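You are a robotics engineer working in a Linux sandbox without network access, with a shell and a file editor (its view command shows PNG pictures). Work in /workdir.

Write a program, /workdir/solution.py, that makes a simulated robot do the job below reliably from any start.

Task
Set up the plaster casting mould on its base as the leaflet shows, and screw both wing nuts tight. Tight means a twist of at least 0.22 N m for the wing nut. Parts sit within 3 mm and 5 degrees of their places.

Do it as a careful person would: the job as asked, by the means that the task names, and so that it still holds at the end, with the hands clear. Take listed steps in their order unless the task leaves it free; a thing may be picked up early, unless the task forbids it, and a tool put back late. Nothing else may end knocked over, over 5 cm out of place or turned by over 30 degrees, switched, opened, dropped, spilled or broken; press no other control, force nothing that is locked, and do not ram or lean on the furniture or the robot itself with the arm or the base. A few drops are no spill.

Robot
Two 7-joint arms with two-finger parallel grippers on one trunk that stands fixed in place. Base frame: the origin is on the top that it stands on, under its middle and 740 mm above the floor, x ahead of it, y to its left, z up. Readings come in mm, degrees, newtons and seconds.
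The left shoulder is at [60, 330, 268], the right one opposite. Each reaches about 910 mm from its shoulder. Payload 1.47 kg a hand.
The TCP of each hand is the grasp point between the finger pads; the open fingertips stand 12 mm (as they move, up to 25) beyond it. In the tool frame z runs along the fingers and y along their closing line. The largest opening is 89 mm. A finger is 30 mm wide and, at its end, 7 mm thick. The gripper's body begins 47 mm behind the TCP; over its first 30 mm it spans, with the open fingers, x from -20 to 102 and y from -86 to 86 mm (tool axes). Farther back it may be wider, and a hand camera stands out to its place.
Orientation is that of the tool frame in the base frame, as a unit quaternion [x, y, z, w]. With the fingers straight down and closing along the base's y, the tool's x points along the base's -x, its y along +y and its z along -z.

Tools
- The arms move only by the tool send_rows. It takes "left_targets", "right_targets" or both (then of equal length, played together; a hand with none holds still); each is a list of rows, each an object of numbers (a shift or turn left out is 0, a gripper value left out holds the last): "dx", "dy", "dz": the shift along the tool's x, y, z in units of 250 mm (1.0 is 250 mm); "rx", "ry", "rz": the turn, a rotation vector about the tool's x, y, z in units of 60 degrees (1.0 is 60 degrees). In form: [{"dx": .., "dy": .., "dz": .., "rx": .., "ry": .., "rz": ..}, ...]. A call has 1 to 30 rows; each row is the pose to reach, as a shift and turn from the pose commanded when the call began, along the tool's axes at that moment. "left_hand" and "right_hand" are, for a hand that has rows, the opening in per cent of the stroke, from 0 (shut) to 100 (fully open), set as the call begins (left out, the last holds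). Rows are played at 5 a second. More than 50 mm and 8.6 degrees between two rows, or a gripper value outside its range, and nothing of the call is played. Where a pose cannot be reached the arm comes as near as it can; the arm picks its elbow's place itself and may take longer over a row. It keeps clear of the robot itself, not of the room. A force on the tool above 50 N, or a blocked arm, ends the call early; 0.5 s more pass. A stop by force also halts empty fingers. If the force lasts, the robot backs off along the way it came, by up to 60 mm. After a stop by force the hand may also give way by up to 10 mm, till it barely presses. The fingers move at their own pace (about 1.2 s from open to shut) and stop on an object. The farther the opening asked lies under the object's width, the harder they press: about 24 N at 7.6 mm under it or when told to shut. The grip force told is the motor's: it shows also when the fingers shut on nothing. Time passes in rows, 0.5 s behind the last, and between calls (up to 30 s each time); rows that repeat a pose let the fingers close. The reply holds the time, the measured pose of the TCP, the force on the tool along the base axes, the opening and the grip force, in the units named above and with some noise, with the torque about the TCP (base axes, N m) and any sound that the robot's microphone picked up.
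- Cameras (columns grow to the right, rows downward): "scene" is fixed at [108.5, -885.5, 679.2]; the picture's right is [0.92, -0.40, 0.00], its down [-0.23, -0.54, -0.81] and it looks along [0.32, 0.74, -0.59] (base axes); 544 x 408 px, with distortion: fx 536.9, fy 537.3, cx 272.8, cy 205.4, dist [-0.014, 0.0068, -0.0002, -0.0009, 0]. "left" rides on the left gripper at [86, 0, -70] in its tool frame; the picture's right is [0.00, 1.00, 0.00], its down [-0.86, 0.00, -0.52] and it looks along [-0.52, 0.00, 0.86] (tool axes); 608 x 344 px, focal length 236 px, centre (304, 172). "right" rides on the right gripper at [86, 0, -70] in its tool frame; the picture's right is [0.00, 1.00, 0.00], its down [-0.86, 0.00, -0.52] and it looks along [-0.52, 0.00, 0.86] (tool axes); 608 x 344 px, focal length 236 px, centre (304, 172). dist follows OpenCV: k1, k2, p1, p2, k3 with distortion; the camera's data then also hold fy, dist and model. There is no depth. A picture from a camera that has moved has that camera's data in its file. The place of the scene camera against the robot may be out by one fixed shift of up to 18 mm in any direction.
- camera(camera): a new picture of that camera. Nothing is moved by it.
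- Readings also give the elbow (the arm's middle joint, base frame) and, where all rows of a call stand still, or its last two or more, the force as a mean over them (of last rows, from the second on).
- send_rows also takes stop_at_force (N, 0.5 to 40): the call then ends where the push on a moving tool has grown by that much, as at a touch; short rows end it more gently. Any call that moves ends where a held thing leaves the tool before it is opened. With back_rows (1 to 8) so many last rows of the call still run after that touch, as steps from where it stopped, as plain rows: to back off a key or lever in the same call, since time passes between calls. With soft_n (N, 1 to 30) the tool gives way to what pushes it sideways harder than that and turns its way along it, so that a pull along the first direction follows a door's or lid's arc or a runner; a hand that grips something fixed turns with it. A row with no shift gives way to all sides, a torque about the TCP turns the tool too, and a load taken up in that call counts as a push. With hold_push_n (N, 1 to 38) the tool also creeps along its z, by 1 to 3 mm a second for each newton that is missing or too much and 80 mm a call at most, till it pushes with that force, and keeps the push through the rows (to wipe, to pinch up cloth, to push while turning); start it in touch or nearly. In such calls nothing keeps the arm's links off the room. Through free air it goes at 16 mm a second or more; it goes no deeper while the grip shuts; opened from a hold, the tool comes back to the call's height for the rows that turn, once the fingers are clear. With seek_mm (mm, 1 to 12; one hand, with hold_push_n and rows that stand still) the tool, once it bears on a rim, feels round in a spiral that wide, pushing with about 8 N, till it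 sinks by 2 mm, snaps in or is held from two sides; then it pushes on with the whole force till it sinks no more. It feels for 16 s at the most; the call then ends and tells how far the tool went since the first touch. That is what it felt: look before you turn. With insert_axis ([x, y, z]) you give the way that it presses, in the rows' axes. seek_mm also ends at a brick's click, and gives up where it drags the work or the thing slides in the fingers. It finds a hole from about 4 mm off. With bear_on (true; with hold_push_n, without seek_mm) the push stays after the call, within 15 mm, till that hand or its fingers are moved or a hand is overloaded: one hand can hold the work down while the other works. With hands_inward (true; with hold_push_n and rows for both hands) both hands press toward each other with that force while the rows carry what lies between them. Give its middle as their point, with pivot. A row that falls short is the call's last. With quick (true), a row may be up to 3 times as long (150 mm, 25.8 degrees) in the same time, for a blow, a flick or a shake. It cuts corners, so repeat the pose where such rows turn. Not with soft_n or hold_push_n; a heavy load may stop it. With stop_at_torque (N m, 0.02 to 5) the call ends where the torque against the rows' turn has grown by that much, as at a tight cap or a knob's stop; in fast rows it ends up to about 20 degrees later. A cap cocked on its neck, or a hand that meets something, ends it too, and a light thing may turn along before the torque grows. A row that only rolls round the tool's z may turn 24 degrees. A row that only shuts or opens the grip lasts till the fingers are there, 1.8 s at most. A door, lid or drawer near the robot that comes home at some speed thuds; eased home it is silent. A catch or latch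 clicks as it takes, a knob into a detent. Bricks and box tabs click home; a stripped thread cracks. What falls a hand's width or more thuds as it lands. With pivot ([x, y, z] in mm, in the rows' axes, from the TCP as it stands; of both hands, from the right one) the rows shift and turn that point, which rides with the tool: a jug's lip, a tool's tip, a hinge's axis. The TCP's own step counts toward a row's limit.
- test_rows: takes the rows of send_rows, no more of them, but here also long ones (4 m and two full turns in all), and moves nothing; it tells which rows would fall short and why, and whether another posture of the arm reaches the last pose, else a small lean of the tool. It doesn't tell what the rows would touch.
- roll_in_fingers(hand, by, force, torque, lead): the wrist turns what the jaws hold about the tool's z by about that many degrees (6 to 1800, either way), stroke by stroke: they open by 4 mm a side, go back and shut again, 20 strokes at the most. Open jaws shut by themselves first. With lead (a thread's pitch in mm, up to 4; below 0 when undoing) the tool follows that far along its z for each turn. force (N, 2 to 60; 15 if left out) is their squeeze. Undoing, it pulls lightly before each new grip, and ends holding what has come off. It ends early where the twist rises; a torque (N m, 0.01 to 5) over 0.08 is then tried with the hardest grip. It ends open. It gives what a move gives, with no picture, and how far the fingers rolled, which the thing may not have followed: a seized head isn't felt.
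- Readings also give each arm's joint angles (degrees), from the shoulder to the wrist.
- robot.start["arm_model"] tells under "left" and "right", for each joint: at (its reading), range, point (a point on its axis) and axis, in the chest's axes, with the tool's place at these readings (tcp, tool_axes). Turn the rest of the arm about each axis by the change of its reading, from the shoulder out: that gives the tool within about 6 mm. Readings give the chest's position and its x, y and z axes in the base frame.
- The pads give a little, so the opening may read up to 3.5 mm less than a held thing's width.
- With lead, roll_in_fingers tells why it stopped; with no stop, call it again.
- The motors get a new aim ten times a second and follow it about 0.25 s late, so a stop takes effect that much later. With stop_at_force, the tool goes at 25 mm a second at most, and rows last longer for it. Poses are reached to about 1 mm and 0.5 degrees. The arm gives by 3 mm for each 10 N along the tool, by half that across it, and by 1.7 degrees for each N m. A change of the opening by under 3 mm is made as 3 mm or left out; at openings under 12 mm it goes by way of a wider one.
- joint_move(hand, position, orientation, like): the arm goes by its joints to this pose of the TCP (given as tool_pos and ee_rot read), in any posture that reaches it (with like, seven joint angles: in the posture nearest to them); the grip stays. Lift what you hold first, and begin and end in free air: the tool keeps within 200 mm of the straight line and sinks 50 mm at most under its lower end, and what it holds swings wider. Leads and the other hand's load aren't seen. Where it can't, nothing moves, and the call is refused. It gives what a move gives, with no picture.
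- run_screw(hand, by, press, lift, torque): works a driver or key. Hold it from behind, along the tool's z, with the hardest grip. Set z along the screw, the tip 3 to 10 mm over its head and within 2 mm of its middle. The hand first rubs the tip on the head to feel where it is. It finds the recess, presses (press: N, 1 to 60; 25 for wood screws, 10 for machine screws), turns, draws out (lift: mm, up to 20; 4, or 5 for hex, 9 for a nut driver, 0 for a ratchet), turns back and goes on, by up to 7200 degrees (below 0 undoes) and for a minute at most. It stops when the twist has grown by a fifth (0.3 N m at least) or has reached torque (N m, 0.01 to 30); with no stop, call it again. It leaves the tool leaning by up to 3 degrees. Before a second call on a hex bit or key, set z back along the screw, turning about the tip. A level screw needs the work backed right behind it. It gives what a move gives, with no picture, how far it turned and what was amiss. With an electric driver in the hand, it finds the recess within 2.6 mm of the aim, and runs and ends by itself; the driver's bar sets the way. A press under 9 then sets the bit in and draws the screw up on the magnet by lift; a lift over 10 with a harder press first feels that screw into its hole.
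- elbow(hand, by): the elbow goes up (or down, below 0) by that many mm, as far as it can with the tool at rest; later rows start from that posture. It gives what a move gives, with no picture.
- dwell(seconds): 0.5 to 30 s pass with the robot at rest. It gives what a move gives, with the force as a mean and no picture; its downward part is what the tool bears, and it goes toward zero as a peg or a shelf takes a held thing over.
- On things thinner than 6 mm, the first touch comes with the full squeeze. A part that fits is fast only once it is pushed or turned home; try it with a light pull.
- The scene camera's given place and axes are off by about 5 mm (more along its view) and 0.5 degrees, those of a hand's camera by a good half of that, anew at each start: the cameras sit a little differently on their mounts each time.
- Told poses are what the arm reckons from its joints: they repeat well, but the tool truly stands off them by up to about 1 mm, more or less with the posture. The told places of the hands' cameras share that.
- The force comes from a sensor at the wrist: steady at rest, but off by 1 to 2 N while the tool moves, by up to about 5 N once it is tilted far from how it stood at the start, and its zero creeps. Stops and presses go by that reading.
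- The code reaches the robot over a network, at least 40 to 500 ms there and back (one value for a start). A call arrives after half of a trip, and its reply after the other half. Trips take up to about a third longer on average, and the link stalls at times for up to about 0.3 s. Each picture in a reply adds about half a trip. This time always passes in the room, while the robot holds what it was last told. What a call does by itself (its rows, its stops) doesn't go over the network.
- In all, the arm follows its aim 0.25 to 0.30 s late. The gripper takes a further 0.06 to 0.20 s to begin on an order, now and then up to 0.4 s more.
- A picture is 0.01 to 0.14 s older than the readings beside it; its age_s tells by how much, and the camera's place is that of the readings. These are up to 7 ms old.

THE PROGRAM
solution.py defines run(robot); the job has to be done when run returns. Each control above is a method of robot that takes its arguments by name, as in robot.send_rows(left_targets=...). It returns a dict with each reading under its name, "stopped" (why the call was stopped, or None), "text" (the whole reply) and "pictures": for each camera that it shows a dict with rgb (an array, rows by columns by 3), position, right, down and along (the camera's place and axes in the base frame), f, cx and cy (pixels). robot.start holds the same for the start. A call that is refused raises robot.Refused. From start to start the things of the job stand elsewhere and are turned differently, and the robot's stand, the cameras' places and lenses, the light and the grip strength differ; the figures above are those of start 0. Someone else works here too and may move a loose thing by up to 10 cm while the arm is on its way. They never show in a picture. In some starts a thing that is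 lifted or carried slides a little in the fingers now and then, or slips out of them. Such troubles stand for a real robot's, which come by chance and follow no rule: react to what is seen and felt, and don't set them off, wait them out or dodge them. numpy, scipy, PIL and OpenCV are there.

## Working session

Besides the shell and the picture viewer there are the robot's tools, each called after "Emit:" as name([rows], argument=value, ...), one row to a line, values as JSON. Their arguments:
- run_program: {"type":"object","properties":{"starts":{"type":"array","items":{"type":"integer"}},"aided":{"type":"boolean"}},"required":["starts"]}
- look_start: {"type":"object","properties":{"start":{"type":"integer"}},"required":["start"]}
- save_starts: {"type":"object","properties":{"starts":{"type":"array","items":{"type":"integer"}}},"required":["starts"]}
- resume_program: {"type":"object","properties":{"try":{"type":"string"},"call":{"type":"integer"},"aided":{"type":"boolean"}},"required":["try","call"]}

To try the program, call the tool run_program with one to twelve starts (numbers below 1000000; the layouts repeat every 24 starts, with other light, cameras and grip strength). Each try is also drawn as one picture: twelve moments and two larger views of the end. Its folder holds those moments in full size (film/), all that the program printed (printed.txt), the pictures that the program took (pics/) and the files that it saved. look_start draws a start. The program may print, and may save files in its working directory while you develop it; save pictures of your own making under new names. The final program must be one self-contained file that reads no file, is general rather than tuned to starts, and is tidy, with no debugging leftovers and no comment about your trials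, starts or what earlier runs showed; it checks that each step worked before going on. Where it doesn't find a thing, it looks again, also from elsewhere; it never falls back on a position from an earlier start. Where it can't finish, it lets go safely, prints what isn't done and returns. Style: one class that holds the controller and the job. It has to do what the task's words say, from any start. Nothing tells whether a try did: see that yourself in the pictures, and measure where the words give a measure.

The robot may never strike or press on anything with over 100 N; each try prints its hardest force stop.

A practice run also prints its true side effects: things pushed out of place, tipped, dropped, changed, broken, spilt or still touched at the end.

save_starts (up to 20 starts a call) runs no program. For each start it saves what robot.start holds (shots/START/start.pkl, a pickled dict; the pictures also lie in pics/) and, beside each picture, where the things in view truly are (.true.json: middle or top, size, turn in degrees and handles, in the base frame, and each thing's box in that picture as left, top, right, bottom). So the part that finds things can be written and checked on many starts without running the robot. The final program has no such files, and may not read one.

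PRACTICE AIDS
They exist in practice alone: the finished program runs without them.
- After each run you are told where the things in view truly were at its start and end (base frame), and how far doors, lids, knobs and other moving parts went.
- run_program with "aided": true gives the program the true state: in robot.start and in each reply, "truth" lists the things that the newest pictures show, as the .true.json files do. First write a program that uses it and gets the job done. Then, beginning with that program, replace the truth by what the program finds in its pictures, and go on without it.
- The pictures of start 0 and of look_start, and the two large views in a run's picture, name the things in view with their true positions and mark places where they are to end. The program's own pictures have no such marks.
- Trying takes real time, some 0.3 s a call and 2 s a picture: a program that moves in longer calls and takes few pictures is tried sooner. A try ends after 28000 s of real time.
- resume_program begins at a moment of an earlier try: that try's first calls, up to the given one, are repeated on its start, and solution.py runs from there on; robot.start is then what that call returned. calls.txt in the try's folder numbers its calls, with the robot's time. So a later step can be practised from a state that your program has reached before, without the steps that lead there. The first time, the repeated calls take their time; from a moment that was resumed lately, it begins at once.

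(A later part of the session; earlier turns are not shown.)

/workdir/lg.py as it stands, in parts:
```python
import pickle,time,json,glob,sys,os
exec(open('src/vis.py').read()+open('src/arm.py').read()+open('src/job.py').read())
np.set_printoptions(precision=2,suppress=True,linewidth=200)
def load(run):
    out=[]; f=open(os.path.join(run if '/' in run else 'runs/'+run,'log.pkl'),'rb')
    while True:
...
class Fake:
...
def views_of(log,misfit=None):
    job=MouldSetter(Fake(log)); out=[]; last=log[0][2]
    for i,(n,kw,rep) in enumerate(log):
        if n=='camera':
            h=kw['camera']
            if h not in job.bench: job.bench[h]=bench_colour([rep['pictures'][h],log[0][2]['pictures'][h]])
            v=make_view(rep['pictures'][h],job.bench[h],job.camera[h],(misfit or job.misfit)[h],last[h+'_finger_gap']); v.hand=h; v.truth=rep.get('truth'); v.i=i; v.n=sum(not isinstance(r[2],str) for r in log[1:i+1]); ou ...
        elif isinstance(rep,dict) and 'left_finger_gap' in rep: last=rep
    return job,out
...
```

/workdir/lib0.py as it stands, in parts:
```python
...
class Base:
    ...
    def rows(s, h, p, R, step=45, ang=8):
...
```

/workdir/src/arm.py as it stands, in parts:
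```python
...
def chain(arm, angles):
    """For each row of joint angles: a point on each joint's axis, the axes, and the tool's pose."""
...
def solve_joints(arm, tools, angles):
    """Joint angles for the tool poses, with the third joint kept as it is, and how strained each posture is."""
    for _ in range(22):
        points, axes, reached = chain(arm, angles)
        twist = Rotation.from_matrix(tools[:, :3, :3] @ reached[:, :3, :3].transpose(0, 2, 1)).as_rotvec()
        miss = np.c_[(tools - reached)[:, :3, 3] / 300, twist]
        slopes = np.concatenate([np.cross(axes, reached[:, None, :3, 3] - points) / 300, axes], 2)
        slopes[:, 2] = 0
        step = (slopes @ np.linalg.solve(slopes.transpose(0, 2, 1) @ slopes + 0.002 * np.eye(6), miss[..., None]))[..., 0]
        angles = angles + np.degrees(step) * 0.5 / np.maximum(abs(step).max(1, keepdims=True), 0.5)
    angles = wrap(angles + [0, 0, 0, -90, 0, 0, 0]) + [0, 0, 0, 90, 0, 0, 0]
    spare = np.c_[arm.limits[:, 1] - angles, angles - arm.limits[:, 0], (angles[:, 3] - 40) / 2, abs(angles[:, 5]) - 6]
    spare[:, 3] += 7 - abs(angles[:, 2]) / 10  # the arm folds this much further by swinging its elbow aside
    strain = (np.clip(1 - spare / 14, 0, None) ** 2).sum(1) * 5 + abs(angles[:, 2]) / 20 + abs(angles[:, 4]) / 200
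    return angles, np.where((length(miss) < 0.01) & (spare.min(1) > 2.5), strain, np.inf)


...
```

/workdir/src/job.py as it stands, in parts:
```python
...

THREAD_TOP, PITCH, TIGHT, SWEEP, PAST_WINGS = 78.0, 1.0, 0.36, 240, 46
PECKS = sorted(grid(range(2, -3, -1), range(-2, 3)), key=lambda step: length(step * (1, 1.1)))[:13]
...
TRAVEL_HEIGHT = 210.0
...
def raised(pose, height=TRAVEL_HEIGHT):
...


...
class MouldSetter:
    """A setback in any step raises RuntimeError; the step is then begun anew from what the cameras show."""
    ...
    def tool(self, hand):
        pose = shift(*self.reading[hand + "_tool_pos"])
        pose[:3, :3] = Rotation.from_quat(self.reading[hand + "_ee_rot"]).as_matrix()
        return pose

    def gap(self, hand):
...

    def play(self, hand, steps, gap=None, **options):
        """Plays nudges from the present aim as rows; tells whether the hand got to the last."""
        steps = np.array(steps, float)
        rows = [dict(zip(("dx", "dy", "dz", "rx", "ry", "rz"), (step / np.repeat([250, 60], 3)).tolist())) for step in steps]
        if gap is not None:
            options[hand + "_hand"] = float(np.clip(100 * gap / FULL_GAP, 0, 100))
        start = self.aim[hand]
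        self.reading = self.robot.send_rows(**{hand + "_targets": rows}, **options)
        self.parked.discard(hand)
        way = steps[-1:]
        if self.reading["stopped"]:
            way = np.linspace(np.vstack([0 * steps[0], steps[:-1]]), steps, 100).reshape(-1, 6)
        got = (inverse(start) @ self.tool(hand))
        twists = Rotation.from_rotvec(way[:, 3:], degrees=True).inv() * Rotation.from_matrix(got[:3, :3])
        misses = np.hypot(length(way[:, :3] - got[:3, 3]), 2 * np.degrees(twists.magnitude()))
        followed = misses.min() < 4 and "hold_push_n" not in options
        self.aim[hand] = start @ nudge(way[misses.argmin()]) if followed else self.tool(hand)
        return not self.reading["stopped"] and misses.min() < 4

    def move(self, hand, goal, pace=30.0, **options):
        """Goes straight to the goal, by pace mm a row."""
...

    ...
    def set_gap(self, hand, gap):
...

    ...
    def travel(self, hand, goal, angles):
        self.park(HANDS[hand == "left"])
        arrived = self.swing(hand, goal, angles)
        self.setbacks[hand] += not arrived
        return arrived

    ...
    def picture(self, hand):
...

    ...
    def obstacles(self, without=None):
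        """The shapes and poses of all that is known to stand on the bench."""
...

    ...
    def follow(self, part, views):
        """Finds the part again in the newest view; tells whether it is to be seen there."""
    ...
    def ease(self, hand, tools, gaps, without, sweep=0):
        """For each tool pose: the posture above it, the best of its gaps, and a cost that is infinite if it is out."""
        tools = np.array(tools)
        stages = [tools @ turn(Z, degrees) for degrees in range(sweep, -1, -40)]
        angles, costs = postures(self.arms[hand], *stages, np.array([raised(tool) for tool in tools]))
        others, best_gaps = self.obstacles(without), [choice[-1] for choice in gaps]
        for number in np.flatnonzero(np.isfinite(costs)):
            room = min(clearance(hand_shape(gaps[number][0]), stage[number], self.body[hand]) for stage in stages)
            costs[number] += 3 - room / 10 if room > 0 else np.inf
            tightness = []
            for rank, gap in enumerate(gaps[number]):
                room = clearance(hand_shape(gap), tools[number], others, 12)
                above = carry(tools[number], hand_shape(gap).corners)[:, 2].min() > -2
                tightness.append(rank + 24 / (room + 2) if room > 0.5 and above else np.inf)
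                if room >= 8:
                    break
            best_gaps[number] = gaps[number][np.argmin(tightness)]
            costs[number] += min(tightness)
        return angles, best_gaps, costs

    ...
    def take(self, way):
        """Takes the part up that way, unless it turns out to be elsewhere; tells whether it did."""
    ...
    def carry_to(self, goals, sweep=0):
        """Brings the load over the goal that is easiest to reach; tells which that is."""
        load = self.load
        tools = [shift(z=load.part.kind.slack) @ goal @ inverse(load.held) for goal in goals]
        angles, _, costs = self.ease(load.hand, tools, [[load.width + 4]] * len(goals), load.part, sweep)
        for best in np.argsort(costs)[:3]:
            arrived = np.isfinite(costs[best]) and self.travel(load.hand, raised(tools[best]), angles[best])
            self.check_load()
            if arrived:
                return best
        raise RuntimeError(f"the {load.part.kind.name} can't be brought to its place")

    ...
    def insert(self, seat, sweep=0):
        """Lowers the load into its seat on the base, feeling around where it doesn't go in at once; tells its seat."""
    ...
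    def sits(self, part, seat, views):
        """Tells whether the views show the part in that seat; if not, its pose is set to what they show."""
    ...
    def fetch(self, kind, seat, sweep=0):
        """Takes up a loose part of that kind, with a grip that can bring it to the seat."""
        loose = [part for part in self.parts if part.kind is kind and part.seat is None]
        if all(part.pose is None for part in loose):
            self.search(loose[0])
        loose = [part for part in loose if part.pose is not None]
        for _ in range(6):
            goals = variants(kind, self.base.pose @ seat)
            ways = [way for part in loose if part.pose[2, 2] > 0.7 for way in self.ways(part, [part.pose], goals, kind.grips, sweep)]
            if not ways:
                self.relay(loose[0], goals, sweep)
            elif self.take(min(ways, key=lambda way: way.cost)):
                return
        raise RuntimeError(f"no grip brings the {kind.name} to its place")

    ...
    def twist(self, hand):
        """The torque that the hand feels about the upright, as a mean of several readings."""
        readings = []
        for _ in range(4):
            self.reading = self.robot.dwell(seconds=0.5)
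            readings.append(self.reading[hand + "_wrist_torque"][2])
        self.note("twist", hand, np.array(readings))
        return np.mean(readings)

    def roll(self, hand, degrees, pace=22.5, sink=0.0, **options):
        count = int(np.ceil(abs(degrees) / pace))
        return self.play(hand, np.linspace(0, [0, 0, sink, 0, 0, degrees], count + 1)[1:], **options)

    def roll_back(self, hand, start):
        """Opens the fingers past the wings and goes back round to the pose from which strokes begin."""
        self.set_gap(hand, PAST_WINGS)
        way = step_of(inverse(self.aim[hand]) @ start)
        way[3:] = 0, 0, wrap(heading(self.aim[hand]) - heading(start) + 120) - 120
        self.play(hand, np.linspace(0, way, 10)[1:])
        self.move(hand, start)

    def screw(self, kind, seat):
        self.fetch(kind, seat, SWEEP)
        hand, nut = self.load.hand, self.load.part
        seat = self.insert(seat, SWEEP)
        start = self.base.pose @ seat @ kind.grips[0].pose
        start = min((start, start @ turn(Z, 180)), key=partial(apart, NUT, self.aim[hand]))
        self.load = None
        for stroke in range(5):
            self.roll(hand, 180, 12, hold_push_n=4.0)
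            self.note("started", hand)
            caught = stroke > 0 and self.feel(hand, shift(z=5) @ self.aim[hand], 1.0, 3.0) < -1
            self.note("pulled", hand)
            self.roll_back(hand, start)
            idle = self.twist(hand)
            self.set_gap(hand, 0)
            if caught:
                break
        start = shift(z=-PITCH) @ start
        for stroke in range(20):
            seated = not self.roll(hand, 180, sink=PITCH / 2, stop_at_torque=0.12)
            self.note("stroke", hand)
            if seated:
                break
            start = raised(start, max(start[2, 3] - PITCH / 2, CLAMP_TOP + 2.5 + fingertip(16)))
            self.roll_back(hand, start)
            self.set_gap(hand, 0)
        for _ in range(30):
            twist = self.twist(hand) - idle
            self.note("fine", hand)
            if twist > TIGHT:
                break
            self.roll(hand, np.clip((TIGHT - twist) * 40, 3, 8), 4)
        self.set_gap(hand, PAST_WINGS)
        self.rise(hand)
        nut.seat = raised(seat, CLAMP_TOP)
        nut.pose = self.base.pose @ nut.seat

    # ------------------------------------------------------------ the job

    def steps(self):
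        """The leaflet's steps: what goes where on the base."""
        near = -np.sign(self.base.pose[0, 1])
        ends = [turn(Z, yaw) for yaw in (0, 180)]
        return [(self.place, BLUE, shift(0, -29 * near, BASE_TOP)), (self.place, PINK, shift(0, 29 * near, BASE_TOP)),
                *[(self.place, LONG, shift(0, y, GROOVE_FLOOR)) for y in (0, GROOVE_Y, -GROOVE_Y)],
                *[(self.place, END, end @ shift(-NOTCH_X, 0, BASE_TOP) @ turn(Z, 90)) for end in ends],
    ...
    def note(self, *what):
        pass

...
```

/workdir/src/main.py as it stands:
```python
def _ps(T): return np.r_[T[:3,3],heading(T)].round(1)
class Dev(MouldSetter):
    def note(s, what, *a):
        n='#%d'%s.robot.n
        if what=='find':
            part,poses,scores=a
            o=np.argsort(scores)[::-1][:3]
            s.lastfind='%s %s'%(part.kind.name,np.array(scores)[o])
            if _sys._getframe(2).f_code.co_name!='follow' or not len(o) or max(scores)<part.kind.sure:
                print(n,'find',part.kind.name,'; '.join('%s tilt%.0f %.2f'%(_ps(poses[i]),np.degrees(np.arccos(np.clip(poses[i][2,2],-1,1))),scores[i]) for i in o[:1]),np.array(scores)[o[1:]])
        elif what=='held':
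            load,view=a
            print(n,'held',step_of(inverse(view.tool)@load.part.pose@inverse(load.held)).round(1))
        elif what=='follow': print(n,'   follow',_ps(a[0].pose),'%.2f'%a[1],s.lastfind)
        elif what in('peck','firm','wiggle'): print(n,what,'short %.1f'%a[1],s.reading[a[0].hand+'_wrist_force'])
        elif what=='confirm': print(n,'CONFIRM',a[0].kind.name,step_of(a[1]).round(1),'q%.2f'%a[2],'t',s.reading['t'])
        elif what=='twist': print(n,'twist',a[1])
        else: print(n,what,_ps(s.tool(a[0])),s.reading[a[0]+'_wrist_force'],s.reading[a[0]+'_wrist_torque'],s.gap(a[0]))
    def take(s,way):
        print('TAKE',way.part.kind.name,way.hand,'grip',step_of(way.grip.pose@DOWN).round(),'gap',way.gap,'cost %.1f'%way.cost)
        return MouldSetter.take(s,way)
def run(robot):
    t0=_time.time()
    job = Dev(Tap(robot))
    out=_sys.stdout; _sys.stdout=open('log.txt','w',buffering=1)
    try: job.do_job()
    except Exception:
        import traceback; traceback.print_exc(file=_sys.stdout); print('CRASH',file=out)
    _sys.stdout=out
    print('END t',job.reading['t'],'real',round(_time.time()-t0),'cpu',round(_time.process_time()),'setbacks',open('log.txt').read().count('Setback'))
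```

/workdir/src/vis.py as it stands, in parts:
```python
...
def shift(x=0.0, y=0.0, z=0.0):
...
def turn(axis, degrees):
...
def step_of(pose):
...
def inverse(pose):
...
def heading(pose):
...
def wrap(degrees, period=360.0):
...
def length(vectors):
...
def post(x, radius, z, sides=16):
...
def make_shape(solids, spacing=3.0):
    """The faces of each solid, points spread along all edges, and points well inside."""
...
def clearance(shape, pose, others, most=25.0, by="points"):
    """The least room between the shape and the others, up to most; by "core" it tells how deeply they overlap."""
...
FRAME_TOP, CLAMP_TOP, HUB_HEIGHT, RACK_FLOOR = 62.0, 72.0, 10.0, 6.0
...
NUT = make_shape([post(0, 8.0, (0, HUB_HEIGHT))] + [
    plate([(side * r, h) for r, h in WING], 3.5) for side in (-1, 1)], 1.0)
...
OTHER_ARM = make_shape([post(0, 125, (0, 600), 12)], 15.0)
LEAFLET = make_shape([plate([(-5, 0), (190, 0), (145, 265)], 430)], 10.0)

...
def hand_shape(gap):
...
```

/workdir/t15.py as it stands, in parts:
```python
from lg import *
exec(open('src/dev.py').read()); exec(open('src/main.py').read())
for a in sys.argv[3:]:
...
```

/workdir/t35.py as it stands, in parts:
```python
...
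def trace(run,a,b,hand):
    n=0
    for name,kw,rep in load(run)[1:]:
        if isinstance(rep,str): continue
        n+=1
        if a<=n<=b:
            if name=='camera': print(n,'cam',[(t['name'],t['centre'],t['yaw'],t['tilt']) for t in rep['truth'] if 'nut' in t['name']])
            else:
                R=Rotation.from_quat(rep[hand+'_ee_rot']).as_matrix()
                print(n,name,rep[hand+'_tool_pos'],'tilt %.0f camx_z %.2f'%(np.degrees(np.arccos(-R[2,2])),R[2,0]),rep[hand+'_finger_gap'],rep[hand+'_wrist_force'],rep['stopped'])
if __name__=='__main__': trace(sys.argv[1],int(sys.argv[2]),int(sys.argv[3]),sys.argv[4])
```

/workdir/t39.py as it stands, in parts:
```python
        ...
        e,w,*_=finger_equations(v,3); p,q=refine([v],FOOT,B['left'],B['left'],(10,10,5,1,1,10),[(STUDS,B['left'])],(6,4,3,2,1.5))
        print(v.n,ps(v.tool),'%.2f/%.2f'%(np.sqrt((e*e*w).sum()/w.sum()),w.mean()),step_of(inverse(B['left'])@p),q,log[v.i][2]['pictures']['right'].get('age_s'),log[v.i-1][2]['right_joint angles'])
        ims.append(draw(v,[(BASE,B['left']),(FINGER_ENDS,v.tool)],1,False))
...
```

View /workdir/runs/026_start12/film.png

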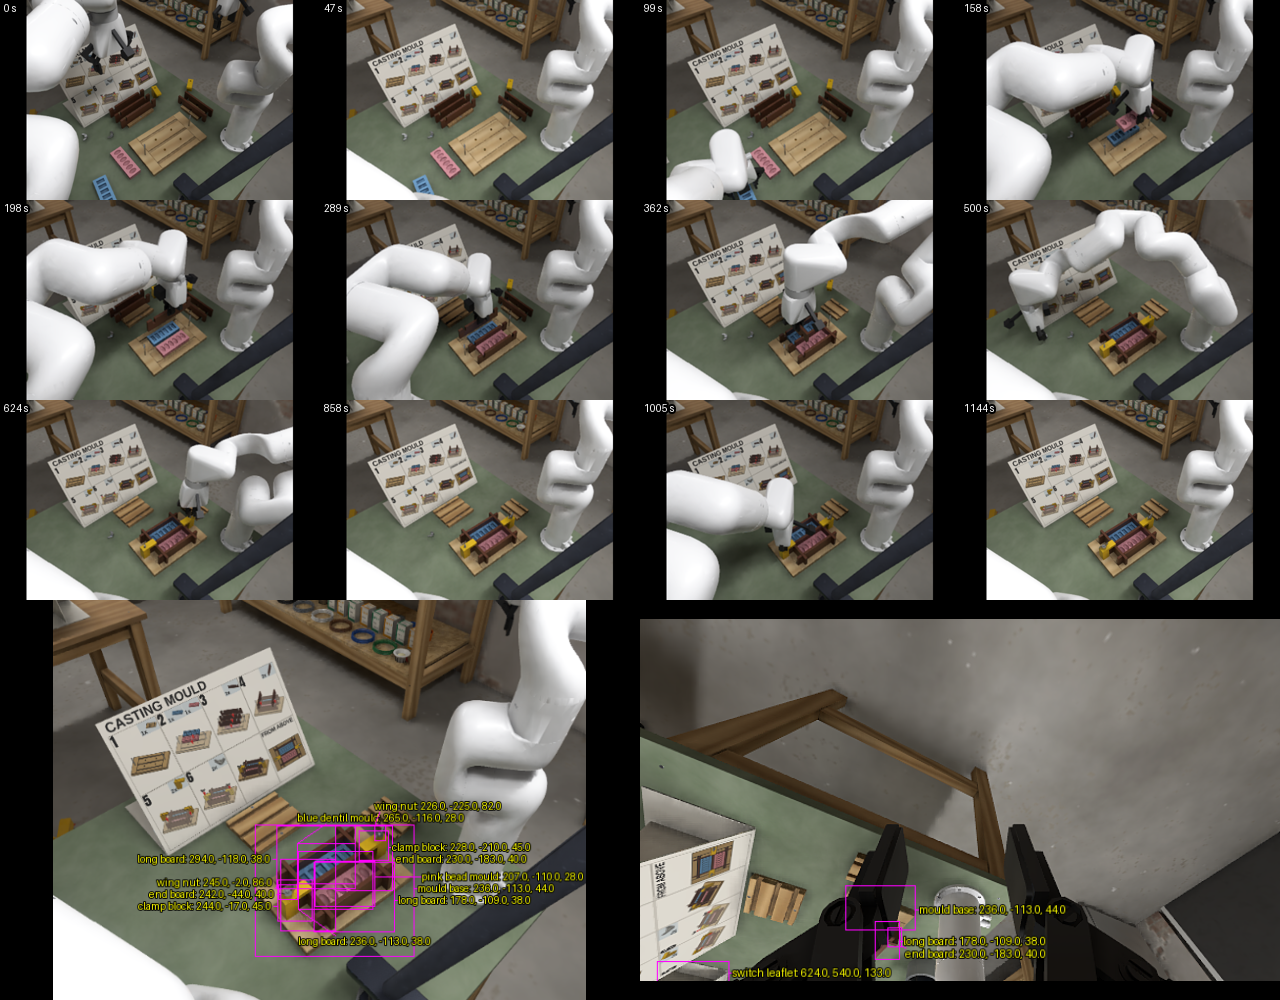

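```bash
cd /workdir; cat > tr.py <<'E'
from lg import *
def trace(run,a,b,hand,j=False):
    n=0
    for name,kw,rep in load(run)[1:]:
        if isinstance(rep,str): continue
        n+=1
        if a<=n<=b:
            if name=='camera': print(n,'cam',[(t['name'][:6],t['centre'],t['yaw'],t['tilt']) for t in rep.get('truth') or [] if 'nut' in t['name'] or 'base' in t['name']])
            else:
                R=Rotation.from_quat(rep[hand+'_ee_rot']).as_matrix(); rows=kw.get(hand+'_targets')
                r=(np.array(list(rows[-1].values()))*np.repeat([250,60],3)).round(1) if rows else ''
                print(n,name[:5],r,rep[hand+'_tool_pos'],'yaw %.1f tilt %.1f'%(heading(R),np.degrees(np.arccos(-R[2,2]))),rep[hand+'_finger_gap'],rep[hand+'_wrist_force'],rep[hand+'_wrist_torque'][2],(rep['stopped'] or '')[:40],np.round(rep[hand+'_joint angles']) if j else '')
if __name__=='__main__': trace(sys.argv[1],int(sys.argv[2]),int(sys.argv[3]),sys.argv[4],len(sys.argv)>5)
E
python tr.py 026_start12 467 497 left j | sed -E 's/ +/ /g' | grep -v dwell;  python tr.py 026_start12 243 248 right j | sed -E 's/ +/ /g'; awk '/TAKE wing/{f=1} f' runs/026_start8/log.txt | grep -v -E "twist|follow" | cut -c1-130 | head -90
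```

```text
467 cam [('mould ', [237.0, -119.0, 44.0], -95.0, 0), ('wing n', [227.0, -231.0, 82.0], -80.0, 0), ('wing n', [247.0, -5.0, 194.0], 85.0, 0)]
468 send_ [-1.1 -1.1 73.1 0. -0. 0.1] [244.9, -5.8, 136.7] yaw 85.1 tilt 0.3 16.0 [1.0, 0.3, -0.6] 0.02 [ 57. -9. 4. 143. 0. 46. 146.]
469 cam [('mould ', [237.0, -119.0, 44.0], -95.0, 0), ('wing n', [227.0, -231.0, 82.0], -80.0, 0), ('wing n', [245.0, -6.0, 120.0], 85.0, 0)]
470 send_ [-0.2 -0.3 19. 0. 0. -0.1] [245.0, -5.8, 117.7] yaw 85.1 tilt 0.3 16.0 [1.0, 0.2, -0.4] 0.02 [ 57. -6. 4. 144. 0. 42. 146.]
471 send_ [-0. 0. 14.5 0. 0. 0. ] [245.3, -7.1, 105.4] yaw 85.1 tilt 0.3 16.0 [1.6, -0.6, 0.3] 0.02 stopped in row 8 (left hand): the force [ 57. -5. 4. 145. 0. 40. 146.]
472 send_ [ 0. 0. 0. 0. 0. 180.] [245.3, -7.3, 105.0] yaw -94.9 tilt 0.3 16.0 [1.7, 0.5, 2.5] 0.05 [ 61. -5. 0. 145. 0. 40. -34.]
473 send_ [0. 0. 0. 0. 0. 0.] [244.8, -6.7, 104.2] yaw -94.6 tilt 0.2 46.0 [0.8, 0.1, -0.1] 0.02 [ 61. -5. 0. 145. 0. 40. -34.]
474 send_ [ -1. 0.1 0.1 0. 0. -180. ] [245.7, -5.8, 103.8] yaw 85.4 tilt 0.1 46.0 [0.8, 0.1, -0.5] 0.01 [ 49. -5. 12. 145. 2. 40. 145.]
475 send_ [-0. 0. 0. 0.1 0.2 0. ] [245.7, -5.8, 103.8] yaw 85.1 tilt 0.2 46.0 [0.8, 0.1, -0.5] 0.02 [ 49. -5. 12. 145. 2. 40. 145.]
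480 send_ [0. 0. 0. 0. 0. 0.] [245.2, -5.3, 103.6] yaw 85.1 tilt 0.2 16.0 [1.9, 0.3, -0.4] 0.02 [ 49. -5. 12. 145. 2. 40. 145.]
481 send_ [ 0. 0. 0. 0. 0. 180.] [245.2, -8.8, 103.2] yaw -95.3 tilt 0.4 16.0 [-2.0, -4.1, 3.5] 0.05 [ 54. -4. 8. 145. 1. 39. -35.]
482 send_ [ 0. 0. -5. 0. 0. -0.] [245.1, -7.7, 103.3] yaw -95.3 tilt 0.5 16.0 [1.2, -3.5, -0.4] 0.05 stopped in row 4 (left hand): the force [ 54. -4. 8. 145. 1. 39. -35.]
483 send_ [0. 0. 0. 0. 0. 0.] [245.8, -5.8, 103.1] yaw -94.8 tilt 0.3 46.0 [0.7, 0.2, -0.5] 0.02 [ 54. -4. 8. 145. 1. 40. -34.]
484 send_ [ -2.5 0.1 -1.6 0. 0. -180.3] [245.0, -3.2, 104.8] yaw 85.7 tilt 0.4 46.0 [0.9, 0.1, -0.4] 0.02 [ 42. -5. 20. 145. 3. 40. 144.]
485 send_ [-0. -0. -0. -0.1 0.4 -0. ] [245.1, -3.1, 104.8] yaw 85.5 tilt 0.5 46.0 [0.8, 0.3, -0.4] 0.02 [ 42. -5. 20. 145. 2. 40. 145.]
490 send_ [0. 0. 0. 0. 0. 0.] [245.1, -3.1, 104.7] yaw 85.5 tilt 0.5 16.0 [1.0, 0.3, -0.4] 0.02 [ 42. -5. 20. 145. 2. 40. 145.]
491 send_ [ 0. 0. 0.5 0. 0. 180. ] [244.5, -4.1, 104.1] yaw -94.5 tilt 0.3 16.0 [-0.6, -1.5, -0.6] 0.02 [ 49. -5. 12. 145. 2. 40. -34.]
492 send_ [0. 0. 0. 0. 0. 0.] [245.2, -3.5, 104.2] yaw -94.5 tilt 0.3 46.0 [0.8, 0.3, -0.5] 0.02 [ 49. -5. 12. 145. 2. 40. -35.]
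493 send_ [ -0. -0. 1. 0. 0. -180.] [245.2, -3.3, 103.6] yaw 85.6 tilt 0.5 46.0 [0.7, 0.3, -0.6] 0.02 [ 37. -5. 24. 145. 3. 40. 144.]
494 send_ [-0. 0. 0. 0. 0. 0.] [245.2, -3.3, 103.5] yaw 85.4 tilt 0.5 46.0 [0.8, 0.3, -0.6] 0.02 [ 37. -5. 24. 145. 3. 40. 144.]
495 send_ [0. 0. 0. 0. 0. 0.] [245.0, -3.0, 103.5] yaw 85.4 tilt 0.7 16.0 [-0.4, 1.1, 0.0] 0.01 [ 37. -5. 24. 145. 3. 41. 144.]
496 send_ [ 0. 0. 0.5 0. 0. 180. ] [246.2, -1.2, 102.9] yaw -94.6 tilt 0.8 16.0 [1.3, 4.9, 0.7] 0.05 [ 45. -5. 16. 145. 1. 40. -35.]
243 joint [435.7, 209.5, 210.0] yaw 44.6 tilt 60.0 36.0 [0.1, 0.2, -0.7] 0.0 [ 65. 24. -0. 122. 37. -30. -23.]
244 cam [('mould ', [238.0, -118.0, 44.0], -95.0, 0), ('wing n', [443.0, 217.0, 195.0], 134.0, 31), ('wing n', [419.0, 33.0, 8.0], 124.0, 90)]
245 send_ [-107.2 0.2 62.5 0. 0.4 -0.6] [436.4, 210.1, 85.4] yaw 46.0 tilt 60.5 36.0 [0.0, 0.1, -0.6] -0.01 [ 58. 44. 5. 119. 24. -45. -12.]
246 cam [('mould ', [238.0, -118.0, 44.0], -95.0, 0), ('wing n', [444.0, 218.0, 71.0], 135.0, 30), ('wing n', [419.0, 33.0, 8.0], 124.0, 90)]
247 send_ [-30.4 -0.5 17.3 0. -0. -0.1] [438.4, 212.4, 56.4] yaw 45.7 tilt 61.0 36.0 [0.0, 0.3, -0.5] -0.03 [ 58. 49. 5. 116. 22. -48. -11.]
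248 send_ [134.3 0.6 -74.5 0. -0. -0. ] [436.8, 211.5, 203.7] yaw 46.0 tilt 60.4 36.0 [0.1, -0.2, -0.7] 0.02 [ 64. 26. 1. 122. 35. -31. -22.]
TAKE wing nut left grip [ -0.  17.  17. -69.  69.  69.] gap 58 cost 8.6
#248 find wing nut [305.4  76.5   8.  -45.5] tilt90 0.66 [0.62 0.5 ]
   REFUSED joint_move it found no way there; nothing moved
   REFUSED joint_move it found no way there; nothing moved
   REFUSED joint_move it found no way there; nothing moved
Setback: the wing nut can't be brought to its place
#254 held [-0.5 -0.  -0.  -0.  -0.  -1. ]
#256 held [ 1.3  0.1 -1.3 -0.   0.1 -0.9]
TAKE wing nut right grip [ -0.  17.  17. -69.  69.  69.] gap 58 cost 9.5
   REFUSED joint_move it found no way there; nothing moved
#272 held [-0.7  0.8 -0.   0.   0.   1. ]
#274 held [ 0.3  0.1 -1.6  0.   2.9  1. ]
TAKE wing nut right grip [-0.  0. 27.  0. -0.  0.] gap 38 cost 7.5
TAKE wing nut right grip [-0.  0. 27.  0. -0.  0.] gap 38 cost 7.5
TAKE wing nut right grip [ -0.  21.  13. -54.  54.  78.] gap 58 cost 11.3
TAKE wing nut right grip [-0.  0. 27.  0. -0.  0.] gap 38 cost 7.5
#303 held [ 0.9 -0.2 -0.8  0.   0.3  0.3]
#305 held [ 0.1  0.3  0.   0.  -0.  -0.5]
#307 peck short 9.6 [-0.4, 0.9, 0.1]
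#309 held [ 0.  -0.3 -0.   0.  -0.   0.7]
#311 peck short 10.4 [-0.6, 0.0, 0.2]
#313 held [ 0.1 -0.  -0.   0.  -0.   0.1]
#315 peck short 1.0 [-0.7, 0.0, -0.1]
#316 started [ 270.8 -394.8  104.6  -90.2] [-3.0, 4.9, 3.3] [0.14, -0.02, 0.03] 16.1
#316 pulled [ 270.8 -394.8  104.6  -90.2] [-3.0, 4.9, 3.3] [0.14, -0.02, 0.03] 16.1
#325 started [ 271.9 -396.4  103.5  -91.1] [2.0, 5.6, 3.1] [0.1, 0.0, 0.04] 16.1
#326 pulled [ 270.4 -396.7  103.8  -91.1] [-2.2, -0.8, 0.0] [0.05, -0.04, -0.04] 16.1
#335 stroke [ 267.9 -397.6  104.9  -90.9] [-3.7, -2.2, 1.9] [-0.01, 0.05, 0.04] 16.1
#340 stroke [ 269.6 -396.2  102.8  -90.4] [0.3, 0.7, -0.5] [0.02, -0.02, -0.02] 16.1
#345 stroke [ 269.  -396.5  102.7  -90.5] [-0.5, -0.1, 0.2] [0.01, -0.05, 0.02] 15.1
#350 stroke [ 269.3 -397.4  102.1  -90.6] [-0.6, -0.1, -0.4] [-0.01, -0.01, 0.0] 15.1
#355 stroke [ 269.2 -396.7  101.7  -90.8] [-0.6, 0.1, -0.4] [0.12, -0.15, 0.01] 15.1
#360 stroke [ 269.3 -396.6  101.4  -90.5] [-0.2, 0.3, -0.2] [-0.05, -0.02, 0.0] 15.1
#365 stroke [ 269.5 -396.8  100.6  -90.8] [-0.2, -0.1, -0.3] [0.03, -0.07, 0.04] 15.1
#370 stroke [ 269.4 -396.6  100.2  -90.6] [-0.3, 0.4, 0.1] [0.1, -0.12, -0.01] 15.1
#375 stroke [ 269.3 -396.3  100.1  -90.5] [0.0, 0.4, -0.1] [0.01, -0.03, 0.04] 15.1
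#380 stroke [ 269.4 -396.5   98.8  -90.6] [-0.1, 0.4, 0.1] [-0.03, -0.1, 0.05] 15.1
#385 stroke [ 269.3 -396.7   98.9   61.5] [0.1, 0.5, -0.3] [-0.06, 0.09, -0.08] 15.1
#389 fine [ 269.3 -396.7   98.9   61.8] [-1.1, 1.1, 0.6] [-0.04, -0.22, -0.03] 15.1
#394 fine [ 269.3 -396.7   98.8   53.9] [0.9, 0.0, -0.5] [-0.02, 0.09, 0.09] 14.8
#399 fine [ 269.3 -396.7   98.8   46. ] [-0.8, 0.2, 0.7] [-0.01, -0.1, 0.19] 14.8
#404 fine [ 269.3 -396.6   98.8   39.2] [-1.4, 0.5, 0.9] [0.0, -0.19, 0.14] 15.1
#409 fine [ 269.3 -396.6   98.8   31.3] [-1.4, -0.3, 0.9] [-0.06, -0.1, 0.18] 15.1
#414 fine [ 269.3 -396.6   98.8   27.9] [0.2, -0.2, -0.4] [0.09, 0.01, 0.21] 15.1
#419 fine [ 269.2 -396.5   98.8   22.8] [-0.8, -0.4, -0.4] [-0.02, -0.07, 0.15] 15.1
#424 fine [ 269.2 -396.5   98.8   19.9] [-0.3, -0.3, -0.3] [0.06, -0.04, 0.24] 15.1
#429 fine [ 269.1 -396.5   98.8   17. ] [-1.3, -0.5, -0.4] [0.08, -0.17, 0.22] 15.1
#434 fine [ 268.9 -396.5   98.8   14.1] [-1.4, 0.0, 0.2] [-0.22, 0.14, 0.42] 15.1
TAKE wing nut right grip [ -0.  17.  17. -69.  69.  69.] gap 58 cost 6.6
   REFUSED joint_move it found no way there; nothing moved
   REFUSED joint_move it found no way there; nothing moved
#447 held [-0.5  0.1 -0.   0.  -0.   0.5]
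#449 held [ 0.1  0.  -0.  -0.  -0.  -0.5]
TAKE wing nut left grip [-0.  0. 27.  0. -0.  0.] gap 38 cost 6.5
#465 held [ 0.2 -0.1 -0.  -0.   0.   0. ]
#467 held [ 0.5 -0.  -0.1  0.  -1.1 -0. ]
#469 peck short -0.2 [-1.4, -2.7, 1.4]
#470 started [ 277.2 -172.4  104.3 -152.1] [-1.9, -1.7, 3.6] [-0.07, -0.04, 0.05] 16.1
#470 pulled [ 277.2 -172.4  104.3 -152.1] [-1.9, -1.7, 3.6] [-0.07, -0.04, 0.05] 16.1
#479 started [ 275.9 -172.3  103.4 -152.5] [-2.3, -1.8, 4.2] [0.06, -0.02, 0.04] 16.1
#480 pulled [ 276.  -172.3  103.4 -152.5] [0.7, -2.8, -0.6] [-0.05, -0.05, -0.01] 16.1
#489 stroke [ 277.2 -168.7  105.4 -151.8] [-4.5, 3.9, 3.3] [0.08, -0.05, 0.06] 16.1
#494 stroke [ 280.6 -169.1  103.8 -151.9] [2.2, -0.5, -0.5] [0.01, -0.07, 0.05] 16.1
#499 stroke [ 277.6 -169.6  103.7 -152.1] [-3.0, 0.5, 1.4] [0.04, -0.05, 0.04] 15.6
#504 stroke [ 278.3 -169.5  103.4 -152.3] [-2.9, -1.2, -0.5] [0.03, -0.05, 0.04] 15.1
#509 stroke [ 279.2 -169.4  102.4 -152.3] [-1.9, -1.1, -0.4] [0.03, 0.01, 0.05] 15.1
#514 stroke [ 276.5 -172.3  100.8 -152.3] [1.0, -2.0, -0.6] [-0.11, -0.27, 0.05] 15.1
#519 stroke [ 274.2 -170.8  100.3 -152.5] [-4.1, 3.3, 1.9] [0.05, -0.08, 0.07] 15.1
#524 stroke [ 277.8 -171.4   99.6 -152.5] [2.0, -0.2, -0.4] [-0.04, -0.29, 0.04] 15.1
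#529 stroke [ 275.5 -171.9   99.3 -152.3] [-2.6, -1.6, -0.4] [0.02, -0.09, 0.05] 15.1
#534 stroke [ 275.9 -171.9   99.3 -152.3] [-2.7, -1.9, -0.4] [0.05, -0.11, 0.05] 15.1
#539 stroke [ 276.4 -171.8   98.4   -4.4] [-0.7, 0.0, -0.3] [0.11, -0.01, -0.07] 16.1
#543 fine [ 276.5 -171.8   98.4   -4.2] [-1.4, -1.1, -0.3] [-0.06, -0.06, -0.04] 16.1
#548 fine [ 277.1 -172.    98.4  -12.2] [0.3, -1.4, -0.3] [0.08, -0.11, -0.08] 15.6
#553 fine [ 276.8 -172.    98.4  -20. ] [-0.9, 0.8, 0.5] [0.06, -0.09, 0.05] 15.1
#558 fine [ 276.8 -172.    98.4  -27.9] [-1.1, 1.1, 0.3] [-0.07, -0.09, 0.15] 15.1
#563 fine [ 276.9 -172.    98.4  -32.3] [-0.1, -0.9, -0.4] [-0.04, -0.06, 0.17] 15.1
#568 fine [ 277.  -172.    98.4  -36.8] [0.6, -0.2, -0.4] [-0.02, 0.0, 0.39] 15.1
```

```bash
cd /workdir; cat > t40.py <<'E'
from lg import *
for run in sys.argv[1:]:
    log=load(run); job=MouldSetter(Fake(log)); last=log[0][2]; n=0
    for i,(name,kw,rep) in enumerate(log[1:]):
        if isinstance(rep,str):
            h=kw['hand']; R=Rotation.from_quat(kw['orientation']).as_matrix()
            print(n,h,'from',last[h+'_tool_pos'],np.round(last[h+'_joint angles']),'to',np.round(kw['position']),'z',R[:,2].round(2),np.round(kw['like']),rep[:60])
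        else:
            n+=1
            if 'left_tool_pos' in rep: last=rep
            if name=='joint_move' and abs(Rotation.from_quat(kw['orientation']).as_matrix()[2,2])<0.6: print('   ok',n,kw['hand'],np.round(kw['position']),np.round(kw['like']),np.round(rep[kw['hand']+'_joint angles']))
arm=job.arms['right']
p,a,t=chain(arm,np.array([[58,49,5,116,22,-48,-11.],[57,-6,4,144,0,42,146]]))
print(p.round(),a.round(2),t[:,:3,3]); print(arm.limits)
E
python t40.py 026_start8 026_start12
```

```text
252 left from [292.9, 65.4, 209.9] [ 46. -22.   2. 141.   1.  60. -88.] to [382. -76. 210.] z [ 0.61 -0.61 -0.5 ] [ 60.   4.   0. 154.  21. -39.  -9.] it found no way there; nothing moved
252 left from [292.9, 65.4, 209.9] [ 46. -22.   2. 141.   1.  60. -88.] to [344. -50. 210.] z [ 0.61 -0.61 -0.5 ] [ 66.  -2.   0. 162.  27. -41. -11.] it found no way there; nothing moved
252 left from [292.9, 65.4, 209.9] [ 46. -22.   2. 141.   1.  60. -88.] to [346.  -4. 210.] z [ 0.61 -0.61 -0.5 ] [ 58.  -9.   0. 170.  17. -41.  -6.] it found no way there; nothing moved
270 right from [295.7, 63.2, 210.2] [  54.   -0.    5.  120.    0.   61. -162.] to [386. -74. 210.] z [ 0.   -0.87 -0.5 ] [ 57.  29.   0.  91. -31. 112. 149.] it found no way there; nothing moved
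   ok 271 right [188.  86. 210.] [  50.   22.    0.  103.   42.  100. -141.] [  49.   22.    1.  104.   42.   99. -141.]
445 right from [351.4, 66.3, 210.7] [ 49.   5.   5. 114.  -0.  61. -88.] to [424.  64. 210.] z [ 0.61  0.61 -0.5 ] [ 50.   6.   0. 152.   7. -38.  -3.] it found no way there; nothing moved
445 right from [351.4, 66.3, 210.7] [ 49.   5.   5. 114.  -0.  61. -88.] to [412. 108. 210.] z [ 0.61  0.61 -0.5 ] [ 58.  10.   0. 145.  20. -36.  -9.] it found no way there; nothing moved
   ok 446 right [350.  -2. 210.] [ 63.  39.   0.  76. -27. 120. 152.] [ 64.  39.  -1.  76. -26. 120. 152.]
   ok 243 right [436. 210. 210.] [ 65.  24.   0. 122.  37. -30. -23.] [ 65.  24.  -0. 122.  37. -30. -23.]
   ok 267 left [398. 190. 210.] [ 47.  14.   0. 114. -37. 101. 147.] [ 46.  14.   1. 114. -37. 101. 148.]
   ok 423 right [436. 210. 210.] [ 65.  24.   0. 122.  37. -30. -23.] [ 65.  24.   0. 122.  37. -29. -23.]
   ok 447 left [404. 100. 210.] [ 54.  27.   0.  95. -33. 109. 148.] [ 54.  27.  -1.  95. -33. 109. 148.]
[[[  60. -330.  268.]
  [  60. -330.  268.]
  [ 177. -143.  460.]
  [ 191. -111.  421.]
  [ 252.   43.  111.]
  [ 252.   43.  111.]
  [ 348.  118.  130.]]

 [[  60. -330.  268.]
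  [  60. -330.  268.]
  [  43. -356.  560.]
  [  68. -310.  565.]
  [ 209.  -60.  362.]
  [ 209.  -60.  362.]
  [ 246.    6.  265.]]] [[[ 0.    0.    1.  ]
  [-0.85  0.53  0.  ]
  [ 0.4   0.64  0.66]
  [-0.88  0.48  0.07]
  [ 0.07  0.26 -0.96]
  [-0.63  0.76  0.16]
  [ 0.62  0.62 -0.48]]

 [[ 0.    0.    1.  ]
  [-0.84  0.54  0.  ]
  [-0.06 -0.09  0.99]
  [-0.87  0.49 -0.01]
  [ 0.33  0.58 -0.74]
  [-0.87  0.49 -0.01]
  [ 0.01 -0.   -1.  ]]] [[440.93 210.83  57.16]
 [247.37   5.38 115.43]]
[[-175.  175.]
 [-116.  118.]
 [-175.  175.]
 [  -3.  181.]
 [-175.  175.]
 [ -95.  178.]
 [-175.  175.]]
```

```bash
cd /workdir; python - <<'E'
s=open('src/vis.py').read()
s=s.replace('''LEAFLET = make_shape''','''FOREARM = make_shape([post(0, 85, (-75, 200), 8)], 15.0)
LEAFLET = make_shape''')
open('src/vis.py','w').write(s)
s=open('src/arm.py').read()
s=s.replace('''abs(angles[:, 2]) / 20 + abs(angles[:, 4]) / 200
''','''abs(angles[:, 2]) / 20 + abs(angles[:, 4]) / 200
    strain += angles[:, 5] < 0
''')
open('src/arm.py','w').write(s)
s=open('src/job.py').read()
s=s.replace("THREAD_TOP, PITCH, TIGHT, SWEEP, PAST_WINGS = 78.0, 1.0, 0.36, 240, 46","THREAD_TOP, PITCH, TIGHT, SWEEP, PAST_WINGS = 78.0, 1.0, 0.36, 200, 46")
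s=s.replace('''        others, best_gaps = self.obstacles(without), [choice[-1] for choice in gaps]
        for number in np.flatnonzero(np.isfinite(costs)):
            room = min(clearance(hand_shape(gaps[number][0]), stage[number], self.body[hand]) for stage in stages)
''','''        others, best_gaps = self.obstacles(without), [choice[-1] for choice in gaps]
        wrists = chain(self.arms[hand], angles)[0][:, 4] + np.outer(tools[:, 2, 3] - TRAVEL_HEIGHT, Z)
        for number in np.flatnonzero(np.isfinite(costs)):
            room = min(clearance(FOREARM, shift(*wrists[number]), others),
                       *(clearance(hand_shape(gaps[number][0]), stage[number], self.body[hand]) for stage in stages))
''')
s=s.replace('''        for best in np.argsort(costs)[:3]:
            arrived = np.isfinite(costs[best]) and self.travel(load.hand, raised(tools[best]), angles[best])
''','''        for best in np.argsort(costs)[:np.isfinite(costs).sum()]:
            arrived = self.travel(load.hand, raised(tools[best]), angles[best])
''')
s=s.replace('''        self.setbacks[hand] += not arrived
''','''        self.setbacks[hand] += 0.3 * (not arrived)
''')
a=s.index('    def roll(self'); b=s.index('    # ------------------------------------------------------------ the job')
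s=s[:a]+'''    def roll(self, hand, degrees, pace=22.5, sink=0.0, **options):
        count = int(np.ceil(abs(degrees) / pace))
        return self.play(hand, np.linspace(0, [0, 0, sink, 0, 0, degrees], count + 1)[1:], **options)

    def roll_back(self, hand, goal):
        """Opens the fingers past the wings and goes half a turn back, to the goal."""
        self.set_gap(hand, PAST_WINGS)
        if length(self.aim[hand][:3, 3] - self.tool(hand)[:3, 3]) > 1:
            self.aim[hand] = self.tool(hand)
        way = step_of(inverse(self.aim[hand]) @ goal)
        way[3:] = 0, 0, wrap(heading(self.aim[hand]) - heading(goal) + 180) - 180
        self.play(hand, np.linspace(0, way, 10)[1:])
        self.move(hand, goal)

    def run_down(self, hand, start):
        """Turns the nut on in strokes of half a turn, and by small steps once it resists, till it is tight."""
        strokes, wary, idle = 0, 0, self.reading[hand + "_wrist_torque"][2]
        for _ in range(90):
            turned = wrap(heading(start) - heading(self.tool(hand)) - 90) + 90
            if turned > 175:
                strokes, turned = strokes + 1, turned - 180
                self.roll_back(hand, start @ turn(Z, turned))
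                idle = self.reading[hand + "_wrist_torque"][2]
                self.set_gap(hand, 0)
                if not 12 < self.gap(hand) < 24 or strokes > 24:
                    break
            if wary:
                twist = self.twist(hand) - idle
                if twist > TIGHT:
                    return
                wary -= twist < 0.1
                self.roll(hand, np.clip((TIGHT - twist) * 40, 3, 8), 4)
            elif strokes in (0, 1, 16, 17):
                wary = 7 * (not self.roll(hand, 180 - turned, 12, hold_push_n=4.0, stop_at_torque=0.12))
            else:
                wary = 7 * (not self.roll(hand, 180 - turned, sink=PITCH / 2, stop_at_torque=0.12))
            self.note("stroke", hand)
        raise RuntimeError("the wing nut doesn't get tight")

    def screw(self, kind, seat):
        self.fetch(kind, seat, SWEEP)
        hand, nut = self.load.hand, self.load.part
        seat = raised(self.insert(seat, SWEEP), CLAMP_TOP)
        start = shift(z=1) @ self.base.pose @ seat @ kind.grips[0].pose
        start = min((start, start @ turn(Z, 180)), key=partial(apart, NUT, self.aim[hand]))
        self.load = None
        self.run_down(hand, start)
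        self.set_gap(hand, PAST_WINGS)
        seat = seat @ turn(Z, heading(self.tool(hand)) + 21 - heading(start))
        self.move(hand, shift(z=50) @ self.aim[hand])
        views, nut.pose = [self.picture(hand)], self.base.pose @ seat
        self.follow(self.base, views)
        self.sits(nut, seat, views)
        nut.seat, nut.pose = seat, self.base.pose @ seat

'''+s[b:]
s=s.replace('''        loose = [part for part in loose if part.pose is not None]
''','''        loose = [part for part in loose if part.pose is not None]
        loose = [part for part in loose if length((inverse(self.base.pose) @ part.pose - seat)[:2, 3]) < 25] or loose
''')
open('src/job.py','w').write(s)
s=open('src/dev.py').read()
s=s.replace("""        elif what=='twist': print(n,'twist',a[1])""","""        elif what=='twist': print(n,'twist %.2f'%np.mean(a[1]))
        elif what=='stroke': print(n,'s',_ps(s.tool(a[0])),'STOP'*bool(s.reading['stopped']))""")
s=s.replace("""        return MouldSetter.take(s,way)""","""        print('    planned',_ps(way.part.pose))
        return MouldSetter.take(s,way)""")
s=s.replace("""'setbacks',open""","""'MB',__import__('resource').getrusage(0).ru_maxrss//1000,'setbacks',open""")
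open('src/dev.py','w').write(s)
E
python build.py dev main; timeout 550 python t9.py 12 8 14 0 5
```

```text
12: bR x0 t0 c5 | pL x0 t0 c13 | lL x0 t0 c6 | lL x0 t0 c6 | lL x0 t0 c5 | eR x29 t0 c10 | eR x29 t0 c10 | cR x6 t0 c6 | cR x6 t0 c7 | ~wL x-0 t0 c10 | z4 ~wL x-0 t0 c7 | z4 15s
8: bR x0 t0 c5 | pR x0 t0 c14 | lR x0 t0 c7 | lR x0 t20 c12 | lR x0 t0 c5 | eR x29 t0 c10 | eR x29 t0 c10 | cR x6 t0 c6 | cR x6 t0 c6 | ~wL x-0 t0 c8 | z4 ~wR x-0 t0 c7 | z4 13s
14: bL x0 t0 c5 | pL x0 t0 c12 | lR x0 t0 c6 | lR x0 t0 c8 | lR x0 t0 c5 | eR x29 t0 c10 | eR x-29 t0 c10 | cR x6 t0 c6 | cR x6 t0 c6 | ~FAIL no grip on the wing nut is within reach ~wL x-0 t0 c7 | z4 16s
0: bL x0 t0 c8 | pR x0 t0 c12 | lR x0 t0 c6 | lR x0 t0 c7 | lR x0 t0 c5 | eR x29 t0 c10 | eR x29 t0 c10 | cR x6 t0 c6 | cR x6 t0 c6 | ~wR x-0 t0 c7 | z4 ~wR x-0 t0 c12 | z8 17s
5: bL x0 t0 c6 | pL x0 t0 c13 | lL x0 t0 c6 | lR x0 t20 c11 | lR x0 t0 c5 | eR x29 t0 c10 | cR x6 t0 c8 | cR x6 t0 c6 | ~wR x-0 t0 c9 | z4 ~wR x-0 t0 c11 | z8 15s
```

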